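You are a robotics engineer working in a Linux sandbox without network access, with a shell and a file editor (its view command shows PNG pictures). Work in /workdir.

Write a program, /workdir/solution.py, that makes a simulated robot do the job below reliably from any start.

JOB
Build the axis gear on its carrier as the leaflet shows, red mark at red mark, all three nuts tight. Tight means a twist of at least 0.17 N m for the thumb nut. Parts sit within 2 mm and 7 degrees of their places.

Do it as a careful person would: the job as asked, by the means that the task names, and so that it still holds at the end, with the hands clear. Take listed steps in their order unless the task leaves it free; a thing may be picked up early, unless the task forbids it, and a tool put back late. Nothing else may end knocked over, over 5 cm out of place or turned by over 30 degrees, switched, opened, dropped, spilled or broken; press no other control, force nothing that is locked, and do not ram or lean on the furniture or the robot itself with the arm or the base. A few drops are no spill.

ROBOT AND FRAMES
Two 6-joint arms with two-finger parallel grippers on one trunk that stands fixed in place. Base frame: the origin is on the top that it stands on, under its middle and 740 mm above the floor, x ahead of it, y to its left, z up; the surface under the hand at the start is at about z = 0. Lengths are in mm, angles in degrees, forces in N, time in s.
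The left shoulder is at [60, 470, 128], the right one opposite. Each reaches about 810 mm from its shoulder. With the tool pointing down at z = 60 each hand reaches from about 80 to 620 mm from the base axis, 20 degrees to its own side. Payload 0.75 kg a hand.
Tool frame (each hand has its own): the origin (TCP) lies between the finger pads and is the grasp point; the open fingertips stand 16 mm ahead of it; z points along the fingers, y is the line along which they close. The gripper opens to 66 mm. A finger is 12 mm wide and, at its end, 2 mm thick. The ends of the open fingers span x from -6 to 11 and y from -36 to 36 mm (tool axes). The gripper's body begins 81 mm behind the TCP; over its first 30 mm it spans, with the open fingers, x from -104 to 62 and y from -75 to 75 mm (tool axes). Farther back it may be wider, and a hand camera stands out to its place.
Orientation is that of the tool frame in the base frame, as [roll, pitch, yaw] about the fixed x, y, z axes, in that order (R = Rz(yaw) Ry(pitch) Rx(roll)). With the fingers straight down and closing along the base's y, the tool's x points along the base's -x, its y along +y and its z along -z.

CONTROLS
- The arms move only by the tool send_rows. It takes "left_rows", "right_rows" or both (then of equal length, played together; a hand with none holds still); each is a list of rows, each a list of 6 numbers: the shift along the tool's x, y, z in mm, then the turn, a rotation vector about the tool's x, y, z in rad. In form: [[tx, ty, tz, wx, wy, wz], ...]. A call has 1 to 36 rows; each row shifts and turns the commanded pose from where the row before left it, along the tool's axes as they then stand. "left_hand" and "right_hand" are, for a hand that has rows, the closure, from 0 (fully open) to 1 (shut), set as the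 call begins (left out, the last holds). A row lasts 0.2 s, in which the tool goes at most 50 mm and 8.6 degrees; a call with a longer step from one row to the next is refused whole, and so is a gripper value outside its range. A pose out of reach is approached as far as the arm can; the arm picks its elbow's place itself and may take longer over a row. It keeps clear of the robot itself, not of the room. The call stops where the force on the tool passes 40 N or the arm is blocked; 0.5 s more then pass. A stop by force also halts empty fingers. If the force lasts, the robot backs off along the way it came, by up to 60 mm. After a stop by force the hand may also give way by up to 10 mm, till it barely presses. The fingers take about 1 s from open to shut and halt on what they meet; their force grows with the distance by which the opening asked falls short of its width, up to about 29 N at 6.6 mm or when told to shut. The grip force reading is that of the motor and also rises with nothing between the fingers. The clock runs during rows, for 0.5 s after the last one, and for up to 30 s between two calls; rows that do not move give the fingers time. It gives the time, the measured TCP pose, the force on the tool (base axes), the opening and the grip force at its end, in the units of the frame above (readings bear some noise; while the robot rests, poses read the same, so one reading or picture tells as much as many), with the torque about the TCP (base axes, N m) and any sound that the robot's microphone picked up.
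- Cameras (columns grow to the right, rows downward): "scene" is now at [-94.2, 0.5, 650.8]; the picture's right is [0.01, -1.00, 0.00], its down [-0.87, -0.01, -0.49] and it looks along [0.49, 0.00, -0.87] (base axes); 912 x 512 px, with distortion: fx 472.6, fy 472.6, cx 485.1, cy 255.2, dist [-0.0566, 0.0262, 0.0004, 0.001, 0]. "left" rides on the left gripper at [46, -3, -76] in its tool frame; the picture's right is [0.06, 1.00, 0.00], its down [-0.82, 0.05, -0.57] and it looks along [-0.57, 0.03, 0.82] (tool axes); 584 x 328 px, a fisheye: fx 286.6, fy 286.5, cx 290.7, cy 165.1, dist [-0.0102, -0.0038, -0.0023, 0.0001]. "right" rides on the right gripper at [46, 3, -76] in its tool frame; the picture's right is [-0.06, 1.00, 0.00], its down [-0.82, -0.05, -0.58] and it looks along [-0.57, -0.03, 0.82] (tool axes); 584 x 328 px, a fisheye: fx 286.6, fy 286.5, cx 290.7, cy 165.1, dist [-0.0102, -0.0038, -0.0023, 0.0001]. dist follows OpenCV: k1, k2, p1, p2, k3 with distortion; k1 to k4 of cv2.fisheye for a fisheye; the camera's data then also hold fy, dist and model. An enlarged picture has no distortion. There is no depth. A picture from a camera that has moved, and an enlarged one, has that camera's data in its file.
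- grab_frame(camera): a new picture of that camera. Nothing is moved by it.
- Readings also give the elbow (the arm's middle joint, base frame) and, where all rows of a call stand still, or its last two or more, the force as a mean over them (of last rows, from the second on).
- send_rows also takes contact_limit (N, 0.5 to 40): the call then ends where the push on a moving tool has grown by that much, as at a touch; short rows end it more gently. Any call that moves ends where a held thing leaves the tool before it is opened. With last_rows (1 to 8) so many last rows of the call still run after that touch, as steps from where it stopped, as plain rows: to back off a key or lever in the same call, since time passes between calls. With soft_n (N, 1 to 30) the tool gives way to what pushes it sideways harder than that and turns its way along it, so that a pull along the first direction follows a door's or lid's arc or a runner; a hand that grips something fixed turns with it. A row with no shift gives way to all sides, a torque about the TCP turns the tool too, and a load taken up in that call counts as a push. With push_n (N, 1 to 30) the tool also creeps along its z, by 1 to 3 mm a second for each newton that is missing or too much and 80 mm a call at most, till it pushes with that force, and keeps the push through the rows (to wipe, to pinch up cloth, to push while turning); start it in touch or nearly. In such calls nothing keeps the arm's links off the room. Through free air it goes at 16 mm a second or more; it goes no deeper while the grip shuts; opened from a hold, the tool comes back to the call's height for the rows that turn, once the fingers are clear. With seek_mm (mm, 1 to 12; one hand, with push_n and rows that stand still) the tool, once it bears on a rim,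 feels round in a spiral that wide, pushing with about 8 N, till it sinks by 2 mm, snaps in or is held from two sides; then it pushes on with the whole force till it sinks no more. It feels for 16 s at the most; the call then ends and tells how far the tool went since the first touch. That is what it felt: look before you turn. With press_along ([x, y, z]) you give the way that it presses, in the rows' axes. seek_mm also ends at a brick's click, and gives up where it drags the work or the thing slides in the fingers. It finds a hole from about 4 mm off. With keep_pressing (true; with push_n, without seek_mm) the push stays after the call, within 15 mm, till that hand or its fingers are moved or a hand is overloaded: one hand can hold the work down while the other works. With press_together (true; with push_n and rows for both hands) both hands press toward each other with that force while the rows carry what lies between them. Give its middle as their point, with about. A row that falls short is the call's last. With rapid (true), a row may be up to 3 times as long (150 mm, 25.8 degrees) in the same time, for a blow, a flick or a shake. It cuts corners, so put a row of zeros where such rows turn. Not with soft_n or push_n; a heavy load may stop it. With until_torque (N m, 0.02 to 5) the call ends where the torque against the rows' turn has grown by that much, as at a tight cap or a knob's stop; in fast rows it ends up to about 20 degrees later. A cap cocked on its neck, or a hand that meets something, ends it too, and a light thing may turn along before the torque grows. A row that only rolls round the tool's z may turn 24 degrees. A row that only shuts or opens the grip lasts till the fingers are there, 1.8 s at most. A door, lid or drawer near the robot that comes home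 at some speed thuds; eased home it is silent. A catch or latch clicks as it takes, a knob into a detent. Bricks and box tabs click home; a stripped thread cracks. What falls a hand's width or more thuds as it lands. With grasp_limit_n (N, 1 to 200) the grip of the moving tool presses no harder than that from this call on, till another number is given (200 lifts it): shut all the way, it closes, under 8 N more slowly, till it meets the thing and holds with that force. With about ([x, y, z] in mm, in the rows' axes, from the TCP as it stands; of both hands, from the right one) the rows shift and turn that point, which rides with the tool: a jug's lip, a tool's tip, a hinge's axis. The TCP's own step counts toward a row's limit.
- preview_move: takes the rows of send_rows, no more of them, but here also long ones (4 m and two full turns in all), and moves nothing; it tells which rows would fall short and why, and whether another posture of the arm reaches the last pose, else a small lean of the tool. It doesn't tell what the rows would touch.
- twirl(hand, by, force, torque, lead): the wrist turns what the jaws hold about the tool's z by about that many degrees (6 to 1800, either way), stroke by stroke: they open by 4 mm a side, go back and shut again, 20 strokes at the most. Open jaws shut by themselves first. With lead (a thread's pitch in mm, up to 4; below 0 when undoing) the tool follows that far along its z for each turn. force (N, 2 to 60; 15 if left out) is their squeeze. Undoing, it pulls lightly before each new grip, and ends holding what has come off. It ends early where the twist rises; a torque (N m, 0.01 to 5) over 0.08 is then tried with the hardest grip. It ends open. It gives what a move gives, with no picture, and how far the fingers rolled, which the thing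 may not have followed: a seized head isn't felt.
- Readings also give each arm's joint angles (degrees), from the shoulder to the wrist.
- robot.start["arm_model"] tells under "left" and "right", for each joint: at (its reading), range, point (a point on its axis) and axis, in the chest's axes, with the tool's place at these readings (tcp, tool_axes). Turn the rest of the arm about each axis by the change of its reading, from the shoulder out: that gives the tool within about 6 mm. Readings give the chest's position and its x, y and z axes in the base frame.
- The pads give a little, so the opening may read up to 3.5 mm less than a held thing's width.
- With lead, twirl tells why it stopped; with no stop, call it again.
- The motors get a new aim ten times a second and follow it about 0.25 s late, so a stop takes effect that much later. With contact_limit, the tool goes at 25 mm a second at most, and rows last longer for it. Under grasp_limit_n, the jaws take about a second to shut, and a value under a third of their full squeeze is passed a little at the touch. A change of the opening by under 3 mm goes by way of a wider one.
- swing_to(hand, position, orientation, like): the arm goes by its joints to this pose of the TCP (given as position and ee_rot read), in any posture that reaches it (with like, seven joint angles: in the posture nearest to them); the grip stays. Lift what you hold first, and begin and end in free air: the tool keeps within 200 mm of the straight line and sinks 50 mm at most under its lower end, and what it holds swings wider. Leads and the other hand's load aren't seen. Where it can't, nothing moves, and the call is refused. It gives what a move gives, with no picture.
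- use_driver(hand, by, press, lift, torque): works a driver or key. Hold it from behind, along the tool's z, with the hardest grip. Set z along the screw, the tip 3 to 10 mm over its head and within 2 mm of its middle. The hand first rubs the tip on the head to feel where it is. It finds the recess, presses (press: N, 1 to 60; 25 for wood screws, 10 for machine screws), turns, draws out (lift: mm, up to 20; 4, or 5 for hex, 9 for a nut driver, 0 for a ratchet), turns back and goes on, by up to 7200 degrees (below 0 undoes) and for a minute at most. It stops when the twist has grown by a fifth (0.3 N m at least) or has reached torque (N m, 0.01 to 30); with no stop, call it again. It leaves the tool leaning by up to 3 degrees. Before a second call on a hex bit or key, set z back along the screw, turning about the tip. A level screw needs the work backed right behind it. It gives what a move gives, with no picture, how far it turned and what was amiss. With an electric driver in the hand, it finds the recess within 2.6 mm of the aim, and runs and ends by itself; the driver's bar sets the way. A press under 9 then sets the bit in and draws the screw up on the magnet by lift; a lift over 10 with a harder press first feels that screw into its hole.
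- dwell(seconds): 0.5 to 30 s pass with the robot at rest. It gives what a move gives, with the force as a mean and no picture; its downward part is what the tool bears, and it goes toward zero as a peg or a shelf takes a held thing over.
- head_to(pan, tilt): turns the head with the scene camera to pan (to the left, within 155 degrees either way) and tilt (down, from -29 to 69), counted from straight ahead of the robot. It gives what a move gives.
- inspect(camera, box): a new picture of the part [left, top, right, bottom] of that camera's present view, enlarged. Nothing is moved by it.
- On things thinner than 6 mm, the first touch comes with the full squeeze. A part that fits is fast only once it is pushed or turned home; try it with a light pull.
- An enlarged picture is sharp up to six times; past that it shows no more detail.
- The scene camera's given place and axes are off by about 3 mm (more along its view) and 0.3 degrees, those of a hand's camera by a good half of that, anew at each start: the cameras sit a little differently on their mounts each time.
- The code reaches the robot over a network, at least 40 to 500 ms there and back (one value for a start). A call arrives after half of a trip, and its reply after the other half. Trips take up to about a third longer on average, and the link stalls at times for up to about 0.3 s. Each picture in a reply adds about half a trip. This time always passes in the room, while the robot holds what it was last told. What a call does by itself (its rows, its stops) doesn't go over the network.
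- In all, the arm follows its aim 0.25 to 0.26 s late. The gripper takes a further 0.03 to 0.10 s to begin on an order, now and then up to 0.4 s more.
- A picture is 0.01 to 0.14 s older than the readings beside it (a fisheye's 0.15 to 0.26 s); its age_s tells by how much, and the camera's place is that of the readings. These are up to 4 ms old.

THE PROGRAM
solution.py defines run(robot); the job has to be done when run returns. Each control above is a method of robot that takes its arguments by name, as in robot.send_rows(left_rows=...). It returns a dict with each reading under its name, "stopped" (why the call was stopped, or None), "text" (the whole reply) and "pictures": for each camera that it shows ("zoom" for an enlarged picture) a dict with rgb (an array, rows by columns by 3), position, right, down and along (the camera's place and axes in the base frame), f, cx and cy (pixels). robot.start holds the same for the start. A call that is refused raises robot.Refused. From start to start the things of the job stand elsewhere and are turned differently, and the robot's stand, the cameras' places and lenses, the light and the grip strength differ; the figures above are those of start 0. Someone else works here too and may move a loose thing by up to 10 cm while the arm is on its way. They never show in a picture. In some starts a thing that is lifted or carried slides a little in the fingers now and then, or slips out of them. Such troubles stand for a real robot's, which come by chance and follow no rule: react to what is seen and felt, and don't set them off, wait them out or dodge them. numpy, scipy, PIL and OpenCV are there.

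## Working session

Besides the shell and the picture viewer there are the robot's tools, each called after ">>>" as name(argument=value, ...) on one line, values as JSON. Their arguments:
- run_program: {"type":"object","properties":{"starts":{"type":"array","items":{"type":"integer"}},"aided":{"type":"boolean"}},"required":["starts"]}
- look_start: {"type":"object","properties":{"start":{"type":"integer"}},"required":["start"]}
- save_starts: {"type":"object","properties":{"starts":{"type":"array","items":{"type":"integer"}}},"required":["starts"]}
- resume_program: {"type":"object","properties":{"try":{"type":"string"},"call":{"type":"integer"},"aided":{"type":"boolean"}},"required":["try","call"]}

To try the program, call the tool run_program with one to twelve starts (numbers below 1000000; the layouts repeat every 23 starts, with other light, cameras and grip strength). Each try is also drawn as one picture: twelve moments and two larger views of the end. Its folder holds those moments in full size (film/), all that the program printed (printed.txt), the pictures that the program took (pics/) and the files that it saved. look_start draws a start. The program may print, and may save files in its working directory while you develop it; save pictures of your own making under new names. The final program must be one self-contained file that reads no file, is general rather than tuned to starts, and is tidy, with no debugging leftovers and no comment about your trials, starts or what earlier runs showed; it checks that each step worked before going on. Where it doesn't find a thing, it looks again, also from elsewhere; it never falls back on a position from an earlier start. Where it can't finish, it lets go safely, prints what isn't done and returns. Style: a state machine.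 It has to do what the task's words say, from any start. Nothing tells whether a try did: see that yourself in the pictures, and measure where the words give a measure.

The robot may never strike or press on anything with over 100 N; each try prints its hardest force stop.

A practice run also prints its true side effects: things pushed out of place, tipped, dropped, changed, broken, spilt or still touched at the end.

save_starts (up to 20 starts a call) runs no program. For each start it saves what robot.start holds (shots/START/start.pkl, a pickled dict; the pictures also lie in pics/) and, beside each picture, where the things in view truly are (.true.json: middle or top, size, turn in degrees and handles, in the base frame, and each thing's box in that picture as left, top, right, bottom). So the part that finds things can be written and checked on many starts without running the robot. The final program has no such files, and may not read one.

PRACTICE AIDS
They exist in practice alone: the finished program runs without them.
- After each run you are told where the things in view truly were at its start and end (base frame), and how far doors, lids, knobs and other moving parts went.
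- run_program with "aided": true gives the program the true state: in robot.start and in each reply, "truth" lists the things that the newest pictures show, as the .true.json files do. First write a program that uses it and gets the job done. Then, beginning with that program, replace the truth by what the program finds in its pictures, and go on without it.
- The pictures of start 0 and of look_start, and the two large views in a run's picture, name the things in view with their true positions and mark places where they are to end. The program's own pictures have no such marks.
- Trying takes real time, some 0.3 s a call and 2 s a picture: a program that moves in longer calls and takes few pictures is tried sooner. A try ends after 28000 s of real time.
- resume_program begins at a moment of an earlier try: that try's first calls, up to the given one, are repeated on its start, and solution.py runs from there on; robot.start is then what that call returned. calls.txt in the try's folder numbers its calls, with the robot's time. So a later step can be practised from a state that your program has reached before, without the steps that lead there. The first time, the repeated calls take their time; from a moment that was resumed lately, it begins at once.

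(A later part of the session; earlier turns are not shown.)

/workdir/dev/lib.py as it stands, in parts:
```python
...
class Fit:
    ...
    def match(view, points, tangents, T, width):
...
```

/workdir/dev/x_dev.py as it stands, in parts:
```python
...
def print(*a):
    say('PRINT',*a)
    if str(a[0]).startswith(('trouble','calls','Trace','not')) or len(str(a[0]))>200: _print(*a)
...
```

View /tmp/a.png

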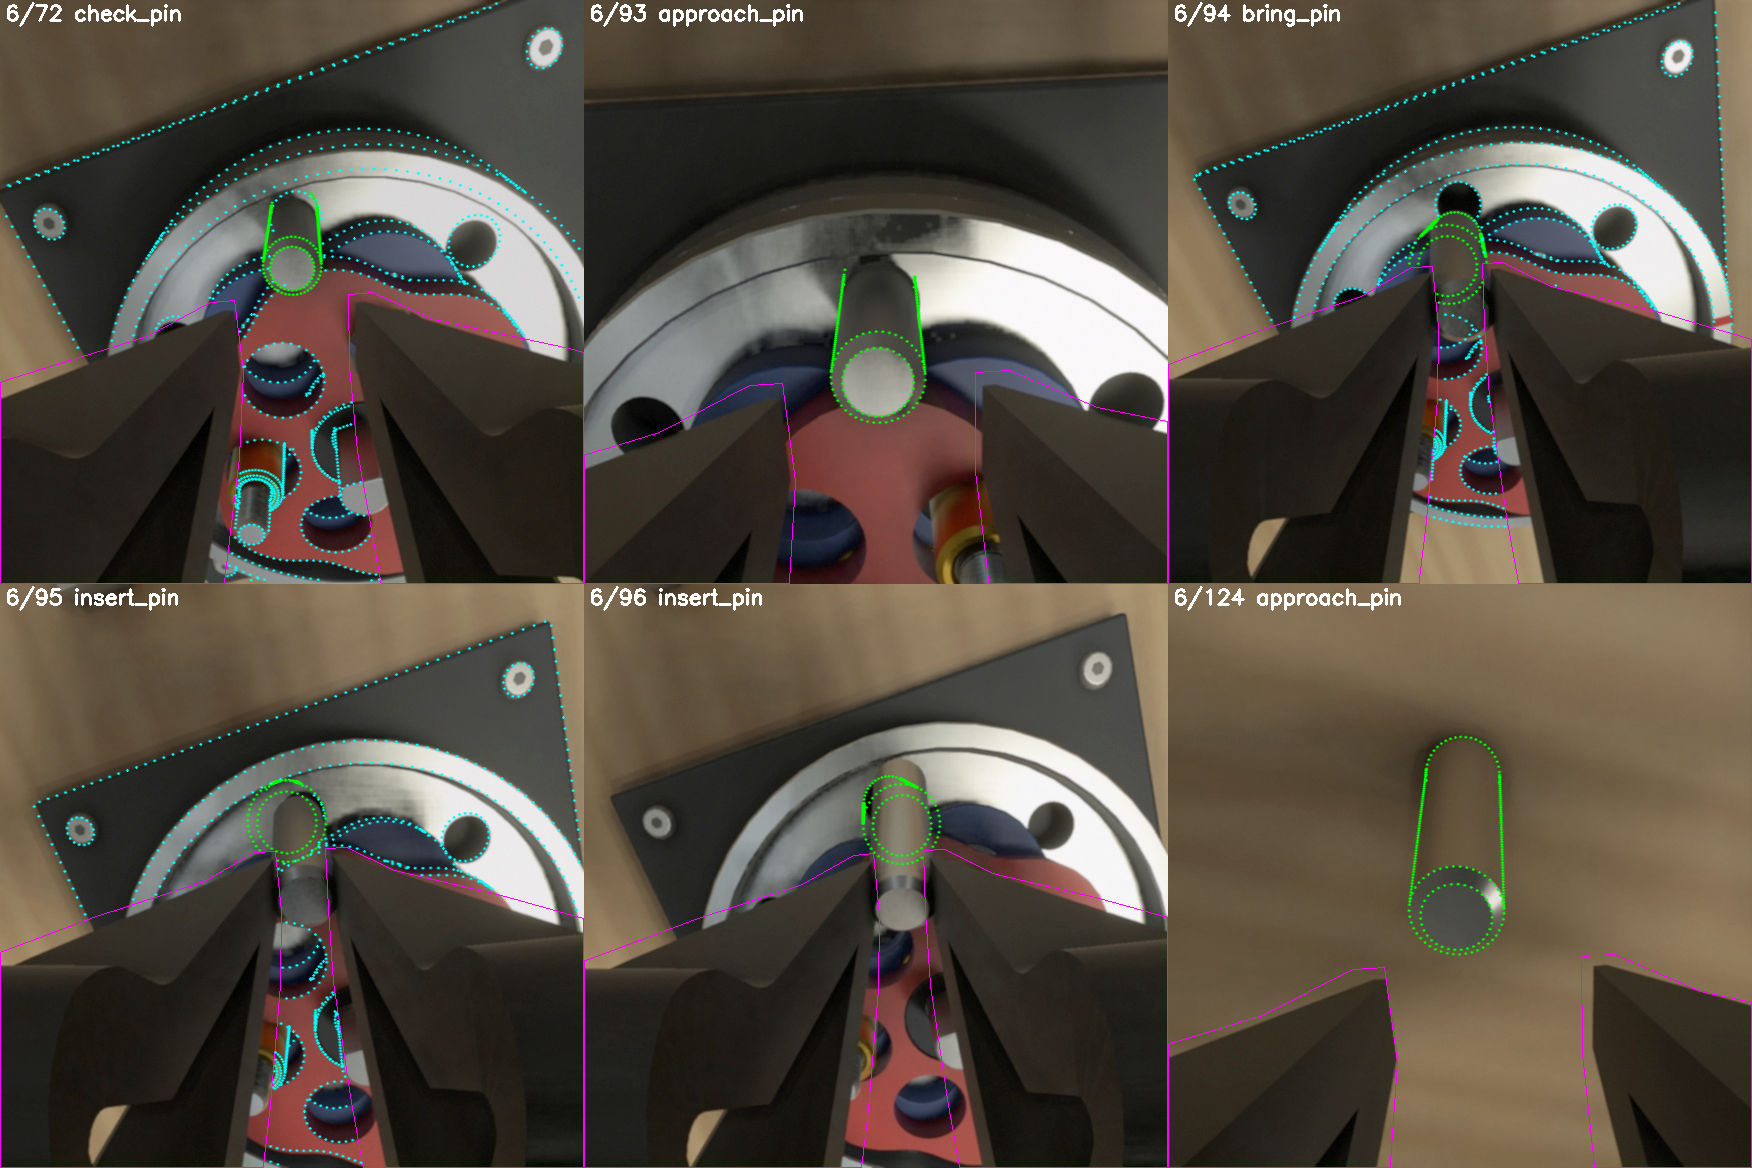

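```bash
cd /workdir/dev; grep -v "  fit" ../runs/017_start1/trace.txt | grep -B10 -A14 "grip missed" | cut -c1-200; grep -v "  fit" ../runs/017_start1/trace.txt | grep -B28 -A14 "nut does not go in" | cut -c1-170; ls ../runs/017_start8/ck | grep -i "^030[67]"
```

```text
[144 227]   look 51
[144 227]     best black cam share 0.73 n 136 [-0.14  0.34  1.09 -0.33 -0.33  0.07] rivals 0.25@7
[144 227]   SEAT black cam [-0.14  0.34  1.09 -0.33 -0.33  0.07]
[144 227] == choose red disc
[144 227] == approach red disc left lean 0 cost 5.4  red disc [479.44 397.4    0.  ]
[147 231]   look 52
[147 231]     best red disc share 0.75 n 341 [-0.31  2.59 -1.51  0.07  0.06 -0.01] rivals 
[147 231] == grasp red disc
[148 233]   miss [1.02 0.35 1.09] dq [-0.08  0.04 -0.33  0.01  0.32  0.1 ] F [0.1 1.  5.3]
[149 235]   grip 0 -> 34.9 25.9
[149 235] PRINT trouble: the grip missed the red disc
[149 235] == recover red disc
[150 236]   grip 42 -> 41.6 0.1
[150 236] == survey red disc
[165 239]   FOUND red disc 481 398 0 s0.92 | cover 287 -375 0 s0.82 | thumb nut 473 -157 0 s0.81 | sleeve 358 -297 0 s0.81 | sleeve 109 -150 0 s0.79 | thumb nut 140 -104 0 s0.77 | pin 178 -259 0 s0.76
[165 239] == calibrate red disc
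[165 239] == choose red disc
[165 239] == approach red disc left lean 0 cost 5.5  red disc [481.45 398.04   0.  ]
[168 261]   look 66
[168 261]     best red disc share 0.77 n 295 [-1.47  3.26 -1.51 -0.04  0.02 -0.03] rivals 0.14@2
[168 261] == grasp red disc
[169 264]   miss [ 0.27 -0.46  0.91] dq [-0.06 -0.23  0.17  0.29 -0.27 -0.2 ] F [1.8 0.6 7.7]
[170 264]   grip 0 -> 31.4 26.4
[170 264] == bring red disc
[173 270]   look 67
[411 640]     best thumb nut share 0.62 n 112 [ 0.83  0.96  0.33 -0.14 -0.11  0.  ] rivals 0.31@13 0.45@2 0.33@15
[411 640] == insert thumb nut
[412 643]   miss [0.84 0.06 0.07] dq [-0.06  0.27 -0.45 -0.06  0.4   0.17] F [ 1.1 -0.8  3.1]
[414 644]   look 119
[414 644]     best thumb nut share 0.63 n 114 [-0.05  0.11  0.27  0.11 -0.07 -0.  ] rivals 0.32@8 0.51@1 0.26@13
[415 647]   miss [-0.47 -0.51  3.28] dq [ 0.15 -0.19 -0.33 -0.14  0.41  0.04] F [ 1.6 -2.1 10.3]
[416 650]   miss [-1.25  0.29  7.63] dq [ 0.08 -0.81 -0.16  0.06  0.61 -0.06] F [-1.2  0.7 14.6]
[417 653]   miss [ 0.2  -2.09  7.83] dq [ 0.01 -0.62 -0.51  0.23  0.32 -0.15] F [ 0.9 -0.4 13.6]
[418 656]   miss [0.16 0.19 1.02] dq [ 0.    0.02 -0.22 -0.07  0.28 -0.01] F [ 2.1 -3.6  8.9]
[420 657]   look 120
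[420 657]     best thumb nut share 0.46 n 120 [  3.99   0.07  -0.75   0.95 -14.46   0.11] rivals 0.41@5 0.46@7 0.45@7
[421 660]   miss [ 1.17 -2.18 10.1 ] dq [-0.05 -0.91 -0.53  0.16  0.14  0.07] F [ 3.6 -5.1 14.2]
[422 663]   miss [-0.02 -0.94  6.98] dq [-0.01 -0.44 -0.63  0.16  0.58 -0.15] F [ 3.6 -4.4 13.6]
[423 666]   miss [-1.36 -0.6   8.73] dq [ 0.14 -0.75 -0.42  0.07  0.67 -0.08] F [ 2.2 -2.5 15.1]
[424 668]   miss [-1.13 -0.32  2.16] dq [ 0.16  0.01 -0.4  -0.05  0.51  0.03] F [ 3.8 -5.5 10.8]
[425 671]   miss [-0.65 -0.71  3.1 ] dq [ 0.06 -0.09 -0.45  0.1   0.42  0.04] F [ 4.6 -5.3 11.4]
[426 673]   miss [-0.42 -1.14  2.88] dq [-0.   -0.42  0.1   0.25 -0.2  -0.08] F [ 3.6 -6.1 10.7]
[428 674]   look 121
[428 674]     best thumb nut share 0.57 n 123 [-0.05  0.25 -7.39  0.25 -2.38  0.05] rivals 0.43@6 0.51@3
[429 678]   miss [3.08 0.34 5.34] dq [-0.23 -0.63 -0.06 -0.19 -0.16 -0.04] F [ 4.4 -4.7 14.9]
[430 680]   miss [1.54 0.24 3.67] dq [-0.03 -0.55  0.17 -0.29 -0.21  0.  ] F [ 4.4 -4.7 13.6]
[431 684]   miss [-0.32 -0.99  3.56] dq [ 0.01 -0.63  0.32  0.18 -0.34 -0.16] F [ 4.7 -4.9 13.9]
[432 686]   miss [-0.71 -0.85 -4.77] dq [ 0.13  0.06  0.81 -0.   -0.87  0.08] F [ 6.6 -8.1  7.9]
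[433 689]   miss [ 0.82 -0.26 -3.25] dq [-0.04  0.33  0.04 -0.05 -0.27  0.14] F [ 1.8 -2.3  2.1]
[434 692]   miss [ 0.35 -0.08  0.4 ] dq [-0.05 -0.02 -0.06  0.05 -0.   -0.15] F [ 1.2 -0.8  2.3]
[436 692]   look 122
[436 692]     best thumb nut share 0.60 n 125 [-0.37 -0.73 -1.87 -1.04  0.34 -0.  ] rivals 0.58@7 0.54@6 0.49@6
[437 696]   miss [-0.07 -1.15  3.07] dq [-0.02 -0.4   0.03  0.22 -0.16  0.14] F [ 4.5 -7.2 11.2]
[437 696] PRINT trouble: the thumb nut does not go in
[437 696] == recover thumb nut
[437 696] == set_down thumb nut
[440 702]   look 123
[440 702]     best thumb nut share 0.80 n 128 [ 0.88  0.52 -0.49  0.08 -0.92  0.  ] rivals 0.53@2
[442 706]   grip 33 -> 32.4 0.1
[443 707] == choose thumb nut
[443 707] == approach thumb nut left lean 0 cost 5.5  thumb nut [120.    77.65   0.  ]
[446 711]   look 124
[446 711]     best thumb nut share 0.68 n 168 [ 3.17 -0.11 -0.38 -0.01 -0.    0.  ] rivals 
[446 711] == grasp thumb nut
[447 713]   miss [-1.17 -2.81  0.64] dq [ 0.17  0.13 -0.36  0.09 -0.15  0.31] F [ 0.4 -1.1  2.8]
[448 716]   miss [-0.31 -1.45  0.23] dq [ 0.02  0.21 -0.39  0.11  0.2  -0.06] F [ 1.5 -0.5  1.4]
[449 717]   grip 0 -> 20.3 25.8
[449 717] == bring thumb nut
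0307_approach.pkl
0307_choose.pkl
0307_recover.pkl
```

```bash
cd /workdir/runs; for d in 016_start* 017_start*; do awk -v d=$d '/== /{st=$4} /best/ && (st=="bring"||st=="insert"||st=="set_down"){ $1="";$2=""; print d,st,$0}' $d/trace.txt; done | sed 's/\[ */[/' > /tmp/inhand.txt; wc -l /tmp/inhand.txt; python - <<'E'
import re,numpy as np,collections
np.set_printoptions(suppress=True,precision=2,linewidth=200)
D=collections.defaultdict(list)
for l in open('/tmp/inhand.txt'):
    m=re.match(r'(\S+) (\S+)\s+best (.*) share (\S+) n (\d+) \[(.*?)\]',l); v=np.array(m[6].split(),float)
    D[m[3],m[2]].append(np.r_[float(m[4]),v])
    if np.abs(v[:3]).max()>3 or np.abs(v[3:5]).max()>4 or float(m[4])<.45: print(l.strip()[:170])
for k,v in sorted(D.items()):
    v=np.array(v); print(k,len(v),'med',np.median(v,0),'mad',1.48*np.median(np.abs(v-np.median(v,0)),0))
E
```

```text
241 /tmp/inhand.txt
016_start2 set_down   best lying sleeve share 0.42 n 221 [2.8 -0.21 12.39 0.04 -1.68 -0.28] rivals 0.39@13 0.39@13 0.40@15
016_start4 bring   best sleeve share 0.36 n 166 [1.04 -1.49 0.52 -1.27 -0.74 -0. ] rivals 0.28@15 0.22@13 0.23@10
016_start4 insert   best sleeve share 0.36 n 163 [-0.29 -0.21 0.12 -0.24 -0.41 -0. ] rivals 0.27@16 0.32@5 0.35@1
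016_start5 set_down   best inverted thumb nut share 0.48 n 126 [-9.32 -0.17 -10.69 0.12 10.47 -0.04] rivals 0.43@14 0.40@5 0.40@10
017_start1 insert   best thumb nut share 0.46 n 120 [3.99 0.07 -0.75 0.95 -14.46 0.11] rivals 0.41@5 0.46@7 0.45@7
017_start1 insert   best thumb nut share 0.57 n 123 [-0.05 0.25 -7.39 0.25 -2.38 0.05] rivals 0.43@6 0.51@3
017_start1 insert   best thumb nut share 0.64 n 122 [-1.8 -0.22 -4.05 0.41 6.91 0.05] rivals 0.25@4 0.47@2 0.44@2
017_start1 insert   best thumb nut share 0.63 n 149 [-4.79 0.09 -2.09 -0.18 13.9 0.05] rivals 0.24@4
017_start3 bring   best ring share 0.69 n 400 [-3.12 -1.05 -0.23 0.82 1.06 -1.5 ] rivals 0.35@1
017_start6 bring   best ring share 0.38 n 408 [-1.97 4.29 -1.25 -0.28 -0.49 -3.38] rivals 0.26@5 0.38@1 0.33@4
017_start6 bring   best blue disc share 0.54 n 280 [-3.32 0.53 -0.01 0.84 -0.51 -1.98] rivals 0.53@1
017_start6 bring   best pin share 0.51 n 194 [-0.14 -1.2 -2. -0.05 -13.53 0.01] rivals 0.42@1 0.46@4 0.52@3
017_start6 insert   best pin share 0.58 n 203 [-3.7 -2.56 -1.14 -2.57 -0.34 0. ] rivals 0.33@5 0.53@4 0.43@8
017_start6 insert   best pin share 0.26 n 208 [-1.2 1.29 -1.36 -1.62 1.81 0. ] rivals 0.21@9 0.13@13 0.21@8
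017_start6 set_down   best pin share 0.20 n 77 [10.47 1.83 -0.33 -0.51 1.46 0. ] rivals 0.05@9 0.17@3 0.12@7
017_start6 insert   best cover share 0.42 n 217 [0.23 -0.04 -0.11 0.1 -0.72 0.34] rivals 0.32@5 0.35@7
017_start8 bring   best ring share 0.66 n 408 [3.38 0.6 -1.62 1.51 -0.76 1.26] rivals 0.25@3
017_start8 bring   best pin share 0.74 n 118 [0.99 0.97 3.29 -0.33 -0.98 0. ] rivals 0.34@10 0.34@7 0.33@15
('black cam', 'bring') 5 med [ 0.69  0.86 -0.21 -1.1  -0.99 -0.02 -0.73] mad [0.01 1.84 1.17 0.36 0.77 0.7  0.95]
('black cam', 'insert') 5 med [ 0.67  0.08 -0.13  0.06 -0.11 -0.02 -0.37] mad [0.04 0.01 0.55 0.16 0.44 0.62 0.1 ]
('black cam', 'set_down') 1 med [ 0.7  -0.91 -0.97  0.18  0.14  0.02  0.02] mad [0. 0. 0. 0. 0. 0. 0.]
('blue disc', 'bring') 4 med [ 0.65 -0.35 -0.01 -0.09 -0.01 -0.11 -0.59] mad [0.02 1.98 0.48 0.18 0.13 0.47 0.59]
('blue disc', 'insert') 4 med [ 0.62 -0.07  0.15  0.15 -0.02  0.08  0.03] mad [0.06 0.12 0.2  0.22 0.06 0.1  0.03]
('cover', 'bring') 8 med [0.59 0.11 0.17 0.57 0.28 0.07 0.17] mad [0.05 0.74 0.35 0.24 0.23 0.46 0.27]
('cover', 'insert') 8 med [ 0.57  0.16  0.14 -0.08  0.07 -0.08 -0.02] mad [0.06 0.12 0.33 0.14 0.08 0.24 0.21]
('gold cam', 'bring') 4 med [ 0.64 -0.54  0.42  0.15 -0.41 -0.09  0.91] mad [0.03 0.54 0.12 0.44 0.33 0.87 0.88]
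('gold cam', 'insert') 4 med [ 0.67 -0.31 -0.26 -0.12  0.2   0.   -0.01] mad [0.05 0.07 0.31 0.56 0.43 0.48 0.83]
('inverted thumb nut', 'set_down') 1 med [  0.48  -9.32  -0.17 -10.69   0.12  10.47  -0.04] mad [0. 0. 0. 0. 0. 0. 0.]
('lying pin', 'set_down') 1 med [ 0.69  0.22 -0.16  0.13  0.06 -0.33  0.18] mad [0. 0. 0. 0. 0. 0. 0.]
('lying sleeve', 'set_down') 1 med [ 0.42  2.8  -0.21 12.39  0.04 -1.68 -0.28] mad [0. 0. 0. 0. 0. 0. 0.]
('pin', 'bring') 44 med [ 0.73  0.32  0.15  0.47 -0.04 -0.11  0.  ] mad [0.04 0.53 0.5  0.48 0.54 0.14 0.  ]
('pin', 'insert') 46 med [ 0.72 -0.15 -0.05  0.17  0.   -0.08  0.  ] mad [0.05 0.21 0.23 0.3  0.08 0.07 0.  ]
('pin', 'set_down') 1 med [ 0.2  10.47  1.83 -0.33 -0.51  1.46  0.  ] mad [0. 0. 0. 0. 0. 0. 0.]
('red disc', 'bring') 4 med [ 0.77 -1.43  0.24  0.22  0.27  0.02 -0.19] mad [0.02 0.56 0.6  0.16 0.09 0.44 1.2 ]
('red disc', 'insert') 4 med [ 0.76 -0.08  0.1  -0.01  0.   -0.01 -0.14] mad [0.01 0.06 0.11 0.23 0.1  0.18 0.23]
('ring', 'bring') 4 med [ 0.65 -1.77  0.63 -1.44  1.17  0.17 -1.54] mad [0.04 1.15 1.27 0.55 0.54 1.15 1.39]
('ring', 'insert') 4 med [ 0.65  0.14  0.05  0.14 -0.11  0.04  0.07] mad [0.07 0.27 0.1  0.05 0.17 0.19 0.16]
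('sleeve', 'bring') 24 med [ 0.67  0.27  0.09  0.14  0.1  -0.07  0.  ] mad [0.07 0.47 0.9  0.44 0.23 0.19 0.  ]
('sleeve', 'insert') 24 med [ 0.65  0.01 -0.02  0.02  0.04 -0.01  0.  ] mad [0.09 0.28 0.33 0.15 0.04 0.08 0.  ]
('thumb nut', 'bring') 12 med [ 0.6   0.54  0.27 -0.3  -0.14  0.2   0.  ] mad [0.04 0.44 1.12 0.61 0.41 0.27 0.  ]
('thumb nut', 'insert') 18 med [ 0.57  0.1  -0.01 -0.27 -0.04  0.    0.  ] mad [0.05 0.22 0.17 0.7  0.21 0.18 0.  ]
('thumb nut', 'set_down') 10 med [ 0.76  0.54  0.2  -0.16  0.05  0.06  0.  ] mad [0.02 0.48 0.45 0.5  0.43 0.33 0.  ]
```

```bash
cd /workdir; ls; ls dev dev/src; wc -l dev/src/*
```

```text
dev
pics
runs
shots
solution.py
src
start0
dev:
__pycache__
build.py
bundle.py
core.py
dbg.py
kin.py
lib.py
m0.py
mk.py
probe.py
room0.pkl
room1.pkl
room10.pkl
room11.pkl
room2.pkl
room3.pkl
room4.pkl
room5.pkl
room6.pkl
room7.pkl
room8.pkl
room9.pkl
t1.py
t10.py
t11.py
t12.py
t13.py
t14.py
t15.py
t16.py
t17.py
t18.py
t19.py
t2.py
t20.py
t21.py
t22.py
t23.py
t3.py
t4.py
t5.py
t6.py
t7.py
t8.py
t9.py
tmp.py
view.py
x_dev.py
x_exp1.py
x_exp2.py
x_exp3.py
x_fr.py
x_log.py
x_parts.py
x_survey.py
wc: 'dev/src/*': No such file or directory
```

```bash
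cd /workdir/dev; cat src/h_job.py
```

```text
cat: src/h_job.py: No such file or directory
```

```bash
cd /workdir; wc -l src/*; cat src/h_job.py
```

```text
   79 src/a_geometry.py
  115 src/b_shapes.py
  183 src/c_parts.py
  192 src/d_pictures.py
  246 src/e_room.py
  264 src/f_arm.py
  215 src/g_plan.py
  424 src/h_job.py
 1718 total
# ---------------------------------------------------------------- the job

PATIENCE = 10
YAW_PLAY = {RING: 1.3, BLUE_DISC: 3.0, RED_DISC: 3.0}
LEAD, STROKE, TWIST = 1.25, 155.0, 0.25
NUT_GRIP_Z = NUT_Z + NUT.height - 8.5 + TIP


def viewpoint(place, distance, yaw, lean):
    """A tool pose from which the hand camera looks at the place."""
    return nudge(tool_pose(place, yaw, lean), [0.5 * distance, 0, -0.866 * distance, 0, 0, 0])


def parking(arm):
    return tool_pose(arm.shoulder + heading(5 * arm.sign) * 300 + UP * 85, 5 * arm.sign)


class Job:
    """The state machine. Each state is a method that returns the next one.

    While a part is in the hand, held is its pose in the tool frame. Seen is the base's pose as the arm at work sees it.
    """

    def __init__(self, robot):
        self.robot, self.room = robot, Room()
        self.arms = [Arm(robot, side) for side in SHOULDERS]
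        self.steps = list(STEPS)
        self.plan = self.held = self.seen = None
        self.at_seat = self.tight = False
        self.troubles, self.strokes, self.rise = 0, 0, 0.0

    def run(self, state):
        while state:
            try:
                state = state()
            except (Trouble, self.robot.Refused) as trouble:
                print('trouble:', trouble)
                self.troubles += 1
                state = self.recover if self.troubles < PATIENCE + 4 else self.let_go if state != self.let_go else None

    @property
    def arm(self):
        return self.plan.arm

    @property
    def kind(self):
        return self.plan.part.kind

    # moving

    def outside(self, arm):
        """Points on the hand and on what it holds."""
        points = hand_points(round(max(arm.width, JAW * (1 - arm.closure)) + 2))
        if self.held is None or arm is not self.arm:
            return points
        part = self.kind.shape.points
        return np.vstack([points, carry(self.held, part[::len(part) // 150 + 1])])

    def travel(self, arm, goal):
        """Takes the hand up, across and down to the goal. A part is eased off its place first."""
        loaded = self.held is not None and arm is self.arm
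        start = arm.pose_at(arm.aim)
        ease = (45 if norm(start[:2, 3] - self.room.base.place[:2]) < 90 else 12) * loaded + 20 * (not arm.on_track)
        start = reachable_height(arm, start, start[2, 3] + ease)
        poses = route(arm, start, goal, self.outside(arm), self.room.posts(self.plan.part if loaded else None))
        first = arm.path([start], 8.0) if ease else []
        if not arm.on_track:
            arm.go(first or [arm.aim])
            arm.regain_track()
            first = []
        heavy = loaded and self.kind is RING
        arm.forget(20.0 if heavy else DOUBT)
        arm.go(first + arm.path(poses, 35.0 if heavy else 50.0 if loaded else 70.0, *first[-1:]))

    def park(self, but=None):
        for arm in self.arms:
            if arm is not but and not arm.parked:
                self.travel(arm, parking(arm))
                arm.parked = True

    def settle(self, goal, rise, point, tolerance):
        """Comes down on the goal, and again till the tool's point stops within the tolerance of it or meets something."""
        arm = self.arm
        for _ in range(3):
            arm.go(arm.swoop(goal, rise, max(8.0, rise / 5)))
            shift = arm.miss(point)
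            if shift[2] > 2 and arm.push > 12:
                break
            arm.mend()
            if norm(shift) < tolerance:
                break

    def wind(self, roll, stride):
        """Turns the nut up to that roll of the wrist, following the thread. Tells whether the twist rose."""
        arm = self.arm
        self.strokes += 1
        if self.strokes > 14:
            raise Trouble('the thumb nut does not come tight')
        pivot = carry(arm.pose_at(arm.aim), PIVOT) - UP * LEAD * (roll - arm.sign * arm.aim[5]) / 360
        shutting = [arm.aim] * 3 * (arm.closure < 1)
        arm.open_to(0)
        arm.follow(shutting + arm.stroke(pivot, roll, stride), until_torque=TWIST)
        rose = 'torque' in (arm.reply['stopped'] or '')
        if not rose and arm.width < self.plan.grip.width / 2:
            raise Trouble('the thumb nut is not between the fingers')
        return rose

    def take_new_grip(self):
        """Opens the hand and rolls it back, rising clear of the cover meanwhile."""
        arm, pivot = self.arm, carry(self.seen, np.r_[self.steps[0][1][:2], NUT_GRIP_Z])
        arm.open_to(32)
        if not arm.on_track:
            arm.go([arm.aim] + arm.path([raised(arm.pose_at(arm.aim), 16)], 8.0))
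            arm.regain_track()
        arm.go([arm.aim] + arm.stroke(pivot, -STROKE, 23.0, hop=12))
        miss = norm(arm.miss(PIVOT))
        arm.mend()
        if miss > 2.5:
            self.settle(arm.pose_at(arm.aim), 16, PIVOT, 2.5)

    # measuring

    def seat(self):
        """The pose of the present step's seat; the pins' seats go with the ring."""
        kind, place = self.steps[0]
        if kind is PIN:
            return self.room.built[0].T @ frame(place - UP * SEAT_Z)
        return self.room.base.T @ frame(place)

    def on_its_stud(self, part):
        return part.kind is NUT and norm(part.place[:2] - self.seat()[:2, 3]) < 3

    def grasp_pose(self):
        return self.plan.part.T @ self.plan.taking @ self.plan.grip.T

    def assembly_bodies(self):
        return [(shape, self.seen @ pose) for shape, pose in self.room.assembly()]

    def measure_assembly(self, view, T):
        """Finds the assembly in a view that also shows the part at T."""
        fit = Fit([view], self.room.assembly(), self.seen, [2, 2, 1.5, 0.4, 0.4, 1], [(self.kind.shape, T)], (2, 1, 0.5, 0.25))
        self.seen = fit.T

    def find(self):
        """Measures the loose part with the hand camera. Tells whether it is there."""
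        part, kind = self.plan.part, self.kind
        view = self.arm.look(part.middle, max(kind.radius, kind.height / 2) + 14)
        shifts = np.vstack([spots(10, 0.8) + UP * z for z in (-3, 0, 3, 7, 10)[:3 + 2 * (part.place[2] > 2)]])
        poses = spun(part.T, (0, -4, 4, -8, 8) if kind.period else [0])
        fit = best_fit(view, kind, poses, shifts, [3, 3, 2, 0.2, 0.2, 6], self.room.screens(part.place, 60, part))
        if fit.share > 0.4:
            part.T = upright(fit.T)
        if self.on_its_stud(part):
            self.measure_assembly(view, part.T)
        return fit.share > 0.4

    def study(self, others):
        """Measures the held part, which may have slid between the pads. Gives the view if the part is seen."""
        arm, kind = self.arm, self.kind
        T = arm.pose @ self.held
        view = arm.look(carry(T, UP * kind.height / 4), max(kind.radius + 12, 52))
        pivot, T = arm.pose @ frame(PAD), arm.pose @ self.held
        poses = [nudge(pivot, [0, 0, 0, roll, pitch, 0]) @ inv(pivot) @ T for pitch in sorted(range(-15, 16, 3), key=abs)
                 for roll in ((0, -2, 2, -4, 4) if kind is RING else [0])]
        fit = best_fit(view, kind, poses, spots(12, 1)[:, :2] @ arm.pose[:3, [0, 2]].T, [2, 2, 2, 3, 3, 4], others)
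        if fit.share > 0.3:
            self.held = inv(arm.pose) @ fit.T
            return view
        return None

    def take_aim(self):
        """Measures the held part and the assembly in one picture."""
        view = self.study(self.assembly_bodies())
        if view is None:
            raise Trouble(f'the {self.kind.name} is not seen in the hand')
        self.measure_assembly(view, self.arm.pose @ self.held)

    def tool_for(self, height, aside=MIDDLE):
        """The tool's pose that holds the part over its seat, with its underside at that height."""
        goal = inv(self.room.base.T) @ self.plan.goal
        goal[2, 3] = height
        T = frame(aside) @ self.seen @ goal
        if not self.kind.period:
            T = T @ frame(yaw=yaw_of(self.plan.grip.T @ self.held))
        return T @ inv(self.held)

    def find_at_seat(self):
        """The pose of the part that was let go on or over its seat, or None if it is not seen there."""
        kind, base = self.kind, self.room.base.T
        view = self.arm.look(carry(self.plan.goal, UP * kind.height), max(kind.radius + 12, 52))
        seat = inv(base) @ self.plan.goal
        self.measure_assembly(view, self.seen @ seat)
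        shifts = np.vstack([spots(3, 1) + UP * z for z in range(int(ENTRY[kind] - seat[2, 3]) + 3)])
        poses = spun(self.seen @ seat, (0, -3, 3, -6, 6, -10, 10) if kind.period else [0])
        fit = best_fit(view, kind, poses, shifts, [1, 1, 2, 1, 1, 4], self.assembly_bodies())
        T = fit.T
        if kind is RING:
            marked, plainness = turned_to_mark([view], T)
            T = marked if plainness > 0.3 else T
        return base @ inv(self.seen) @ T if fit.share > 0.42 else None

    # states

    def begin(self):
        for arm in self.arms[::-1]:
            arm.regain_track()
            arm.go(arm.path([parking(arm)], 70.0))
            arm.parked = True
        self.robot.head_to(pan=0, tilt=62)
        return self.survey

    def survey(self):
        """Finds the things on the table with the scene camera."""
        self.park()
        self.robot.dwell(seconds=0.5)
        whole = View(self.robot.grab_frame(camera='scene')['pictures']['scene'])
        boxes = [whole.box(place, 0.17 * norm(place - whole.T[:3, 3]), 1.78) for place in Survey.TILES]
        tiles = [View(self.robot.inspect(camera='scene', box=box)['pictures']['zoom']) for box in boxes]
        survey = Survey(self.room, whole, tiles)
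        survey.find_parts([kind for kind, _ in self.steps])
        survey.find_strangers()
        for arm in self.arms:
            arm.wall = self.room.sides[arm.side]
        return self.calibrate

    def calibrate(self):
        """Shows the base to each hand camera from several sides, to learn where the hand truly is."""
        base = self.room.base
        for arm in [arm for arm in self.arms[::-1] if len(arm.sightings) < 2]:
            self.park(but=arm)
            out = bearing(base.place - arm.shoulder)
            for swing, lean in ((-65, 20), (-5, 5), (10, 28), (40, 10), (80, 25)):
                T = viewpoint(base.place + UP * 30, 135, out + swing * arm.sign, lean)
                if awkwardness(arm, T, JAW, self.room.posts(), 0, 30) < 12:
                    self.travel(arm, T)
                    view = arm.look(base.place + UP * 30, 125)
                    reach = 8 if arm.sightings else 36
                    for _, start in sweep(view, BASE.body, spun(base.T, range(-6, 7, 3)), spots(reach, 2.5), 2.5):
                        fit = Fit([view], BASE.body, start, [9, 9, 9, 5, 5, 5], widths=(4, 3, 2, 1, 0.5, 0.25))
                        if fit.share > 0.4:
                            arm.calibrate(view, fit.T, base.T)
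        return self.choose

    def choose(self):
        """Plans the next carry. A part that sits badly on the base comes first."""
        if not self.steps or self.troubles >= PATIENCE:
            return self.finish
        room, kind, seat = self.room, self.steps[0][0], self.seat()
        parts = [thing for thing in room.loose if thing.kind.part is kind]
        parts = [thing for thing in parts if room.on_base(thing)] or parts
        for part in sorted(parts, key=lambda thing: (thing.kind in FALLEN, norm(thing.place - seat[:3, 3]))):
            plan = plan_carry(room, self.arms, part, seat, detour=not self.on_its_stud(part))
            if plan:
                self.plan = plan
                return self.approach
        raise Trouble(f'no {kind.name} can be taken')

    def approach(self):
        arm, part, grip, room = self.arm, self.plan.part, self.plan.grip, self.room
        self.park(but=arm)
        self.seen, self.tight, self.strokes = room.base.T, False, 0
        arm.open_to(grip.opening)
        rise = free_rise(self.grasp_pose(), hand_points(grip.opening), room.posts(), grip.depth + 16)
        self.travel(arm, raised(self.grasp_pose(), rise))
        if not self.find():
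            room.mirages.append(part)
            room.loose.remove(part)
            raise Trouble(f'the {part.kind.name} is not where it was')
        return self.grasp

    def grasp(self):
        arm, plan = self.arm, self.plan
        grip, part = plan.grip, plan.part
        rise = free_rise(self.grasp_pose(), hand_points(grip.opening), self.room.posts(), grip.depth + 10)
        self.settle(self.grasp_pose(), rise, PAD, 2.0)
        held = inv(arm.pose) @ part.T @ plan.taking
        held[1, 3] = inv(grip.T)[1, 3]
        arm.grip(0)
        if not -4.5 < arm.width - grip.width < 2:
            raise Trouble(f'the grip missed the {part.kind.name}')
        self.held = held
        return self.set_down if plan.rest else self.screw if self.on_its_stud(part) else self.bring

    def bring(self):
        goal = self.tool_for(ENTRY[self.kind])
        self.rise = free_rise(goal, self.outside(self.arm), self.room.posts(self.plan.part), 20)
        self.travel(self.arm, raised(goal, self.rise))
        self.at_seat = True
        self.take_aim()
        return self.insert

    def insert(self):
        """Lowers the part into its seat. Where it meets a rim, it is lifted and tried again a little aside."""
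        arm, kind = self.arm, self.kind
        aside, aimed = MIDDLE, 0
        for attempt in range(10):
            if not aimed:
                self.settle(self.tool_for(ENTRY[kind] + 4), self.rise - 4, self.held[:3, 3], 1.5)
                self.take_aim()
                aside, aimed = MIDDLE, 3
            search = heading(137 * attempt) * 0.15 * attempt * (attempt > 1)
            arm.go(arm.swoop(self.tool_for(ENTRY[kind], aside + search), self.rise, 7.0, beyond=5))
            shift = arm.miss(self.held[:3, 3])
            if shift[2] > 2.5:
                aside, aimed = aside - 0.5 * (aside + shift) * [1, 1, 0], aimed - 1
                continue
            if kind is NUT:
                arm.go(arm.path([self.tool_for(LET_GO[NUT] - 2, aside)], 6.0))
                return self.screw
            arm.go(arm.path([self.tool_for(LET_GO[kind] - 1, aside)], 6.0))
            if arm.miss(self.held[:3, 3])[2] < 4:
                return self.release
            aimed = 0
        raise Trouble(f'the {kind.name} does not go in')

    def screw(self):
        """Runs the nut down by strokes of the wrist till the twist rises."""
        self.held, self.at_seat = None, True
        while not self.wind(STROKE, 23.0):
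            self.take_new_grip()
        return self.tighten

    def tighten(self):
        """Turns on slowly with a new grip: the nut is tight if the twist rises again. A stop springs back, so more turn follows."""
        self.take_new_grip()
        self.tight = self.wind(0, 6.0)
        if not self.tight:
            self.take_new_grip()
            return self.screw
        self.arm.play([[0, 0, 0, 0, 0, float(np.radians(6))]] * 4, about=PIVOT.tolist())
        self.arm.lose_track()
        return self.release

    def release(self):
        arm = self.arm
        arm.grip(self.plan.grip.width + 7)
        self.held = None
        here = arm.pose_at(arm.aim)
        arm.forget()
        arm.go(arm.path([reachable_height(arm, here, max(125, here[2, 3] + 25))], 22.0))
        return self.check

    def check(self):
        """Measures the part on its seat, from other sides too if need be. One that sits badly is taken again."""
        arm, room, part, goal = self.arm, self.room, self.plan.part, self.plan.goal
        self.at_seat = False
        top, out = carry(goal, UP * self.kind.height), bearing(goal[:3, 3] - arm.shoulder)
        T = self.find_at_seat()
        for side in (viewpoint(top, 125, out + swing, 15) for swing in (0, 60, -60)):
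            if T is None and awkwardness(arm, side, JAW, room.posts(), 0, 30) < 20:
                self.travel(arm, side)
                T = self.find_at_seat()
        if T is None:
            room.loose.remove(part)
            raise Trouble(f'the {part.kind.name} is not on its seat')
        off = np.abs(step_between(goal, T))
        if norm(off[:2]) > 2 or off[2] > 2 or off[5] > YAW_PLAY.get(part.kind, 6.5) or (part.kind is NUT and not self.tight):
            print(f'trouble: the {part.kind.name} sits badly')
            part.T = upright(T)
            self.troubles += 1
            return self.choose
        part.T = upright(T, goal[2, 3])
        room.loose.remove(part)
        room.built.append(part)
        self.steps.pop(0)
        self.troubles, room.mishaps = 0, []
        return self.choose

    def set_down(self):
        """Stands the part on the table, for the other hand or for a better grip."""
        arm, plan, room = self.arm, self.plan, self.room
        goal = plan.goal @ plan.grip.T
        rise = free_rise(goal, self.outside(arm), room.posts(plan.part), 22)
        self.travel(arm, raised(goal, rise))
        self.study([])
        if awkwardness(arm, plan.goal @ inv(self.held), plan.grip.opening, room.posts(plan.part), 0, 8) < np.inf:
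            goal = plan.goal @ inv(self.held)
        arm.go(arm.swoop(goal, rise, 7.0, beyond=1.5))
        self.held = None
        arm.grip(plan.grip.opening)
        room.loose = [plan.rest if thing is plan.part else thing for thing in room.loose]
        arm.go(arm.path([raised(goal, rise + 6)], 12.0))
        return self.choose

    def recover(self):
        """Gets the hand empty and clear, and finds out how things stand."""
        plan, room = self.plan, self.room
        if room.base is None:
            return self.begin
        if plan is None:
            return self.survey
        room.mishaps.append((plan.arm, plan.grip))
        if self.held is not None and plan.arm.width > plan.grip.width / 2:
            self.at_seat = False
            home = Plan(plan.arm, plan.part, plan.grip, plan.taking, plan.part.T @ plan.taking, 0, plan.part)
            way = (0, plan.arm, plan.grip, plan.taking)
            self.plan = plan_relay(room, self.arms, plan.part, self.seat(), [way], plan.part.kind) or home
            return self.set_down
        if self.at_seat:
            return self.release
        self.held = None
        plan.arm.grip(plan.grip.opening)
        return self.survey

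    def let_go(self):
        """The last resort: sets down what is held right where the hand is, and rises."""
        if self.plan:
            arm = self.arm
            if self.held is not None:
                arm.play([[*(arm.read[2, :3] * -5), 0, 0, 0]] * 36, contact_limit=8)
            arm.grip(self.plan.grip.opening)
            arm.play([[*(arm.read[2, :3] * 10), 0, 0, 0]] * 6)

    def finish(self):
        self.park()


def run(robot):
    job = Job(robot)
    job.run(job.begin)
    if job.steps:
        print('not done:', ', '.join(kind.name for kind, _ in job.steps))
    else:
        print('done: all parts are seated and the nuts are tight')
```

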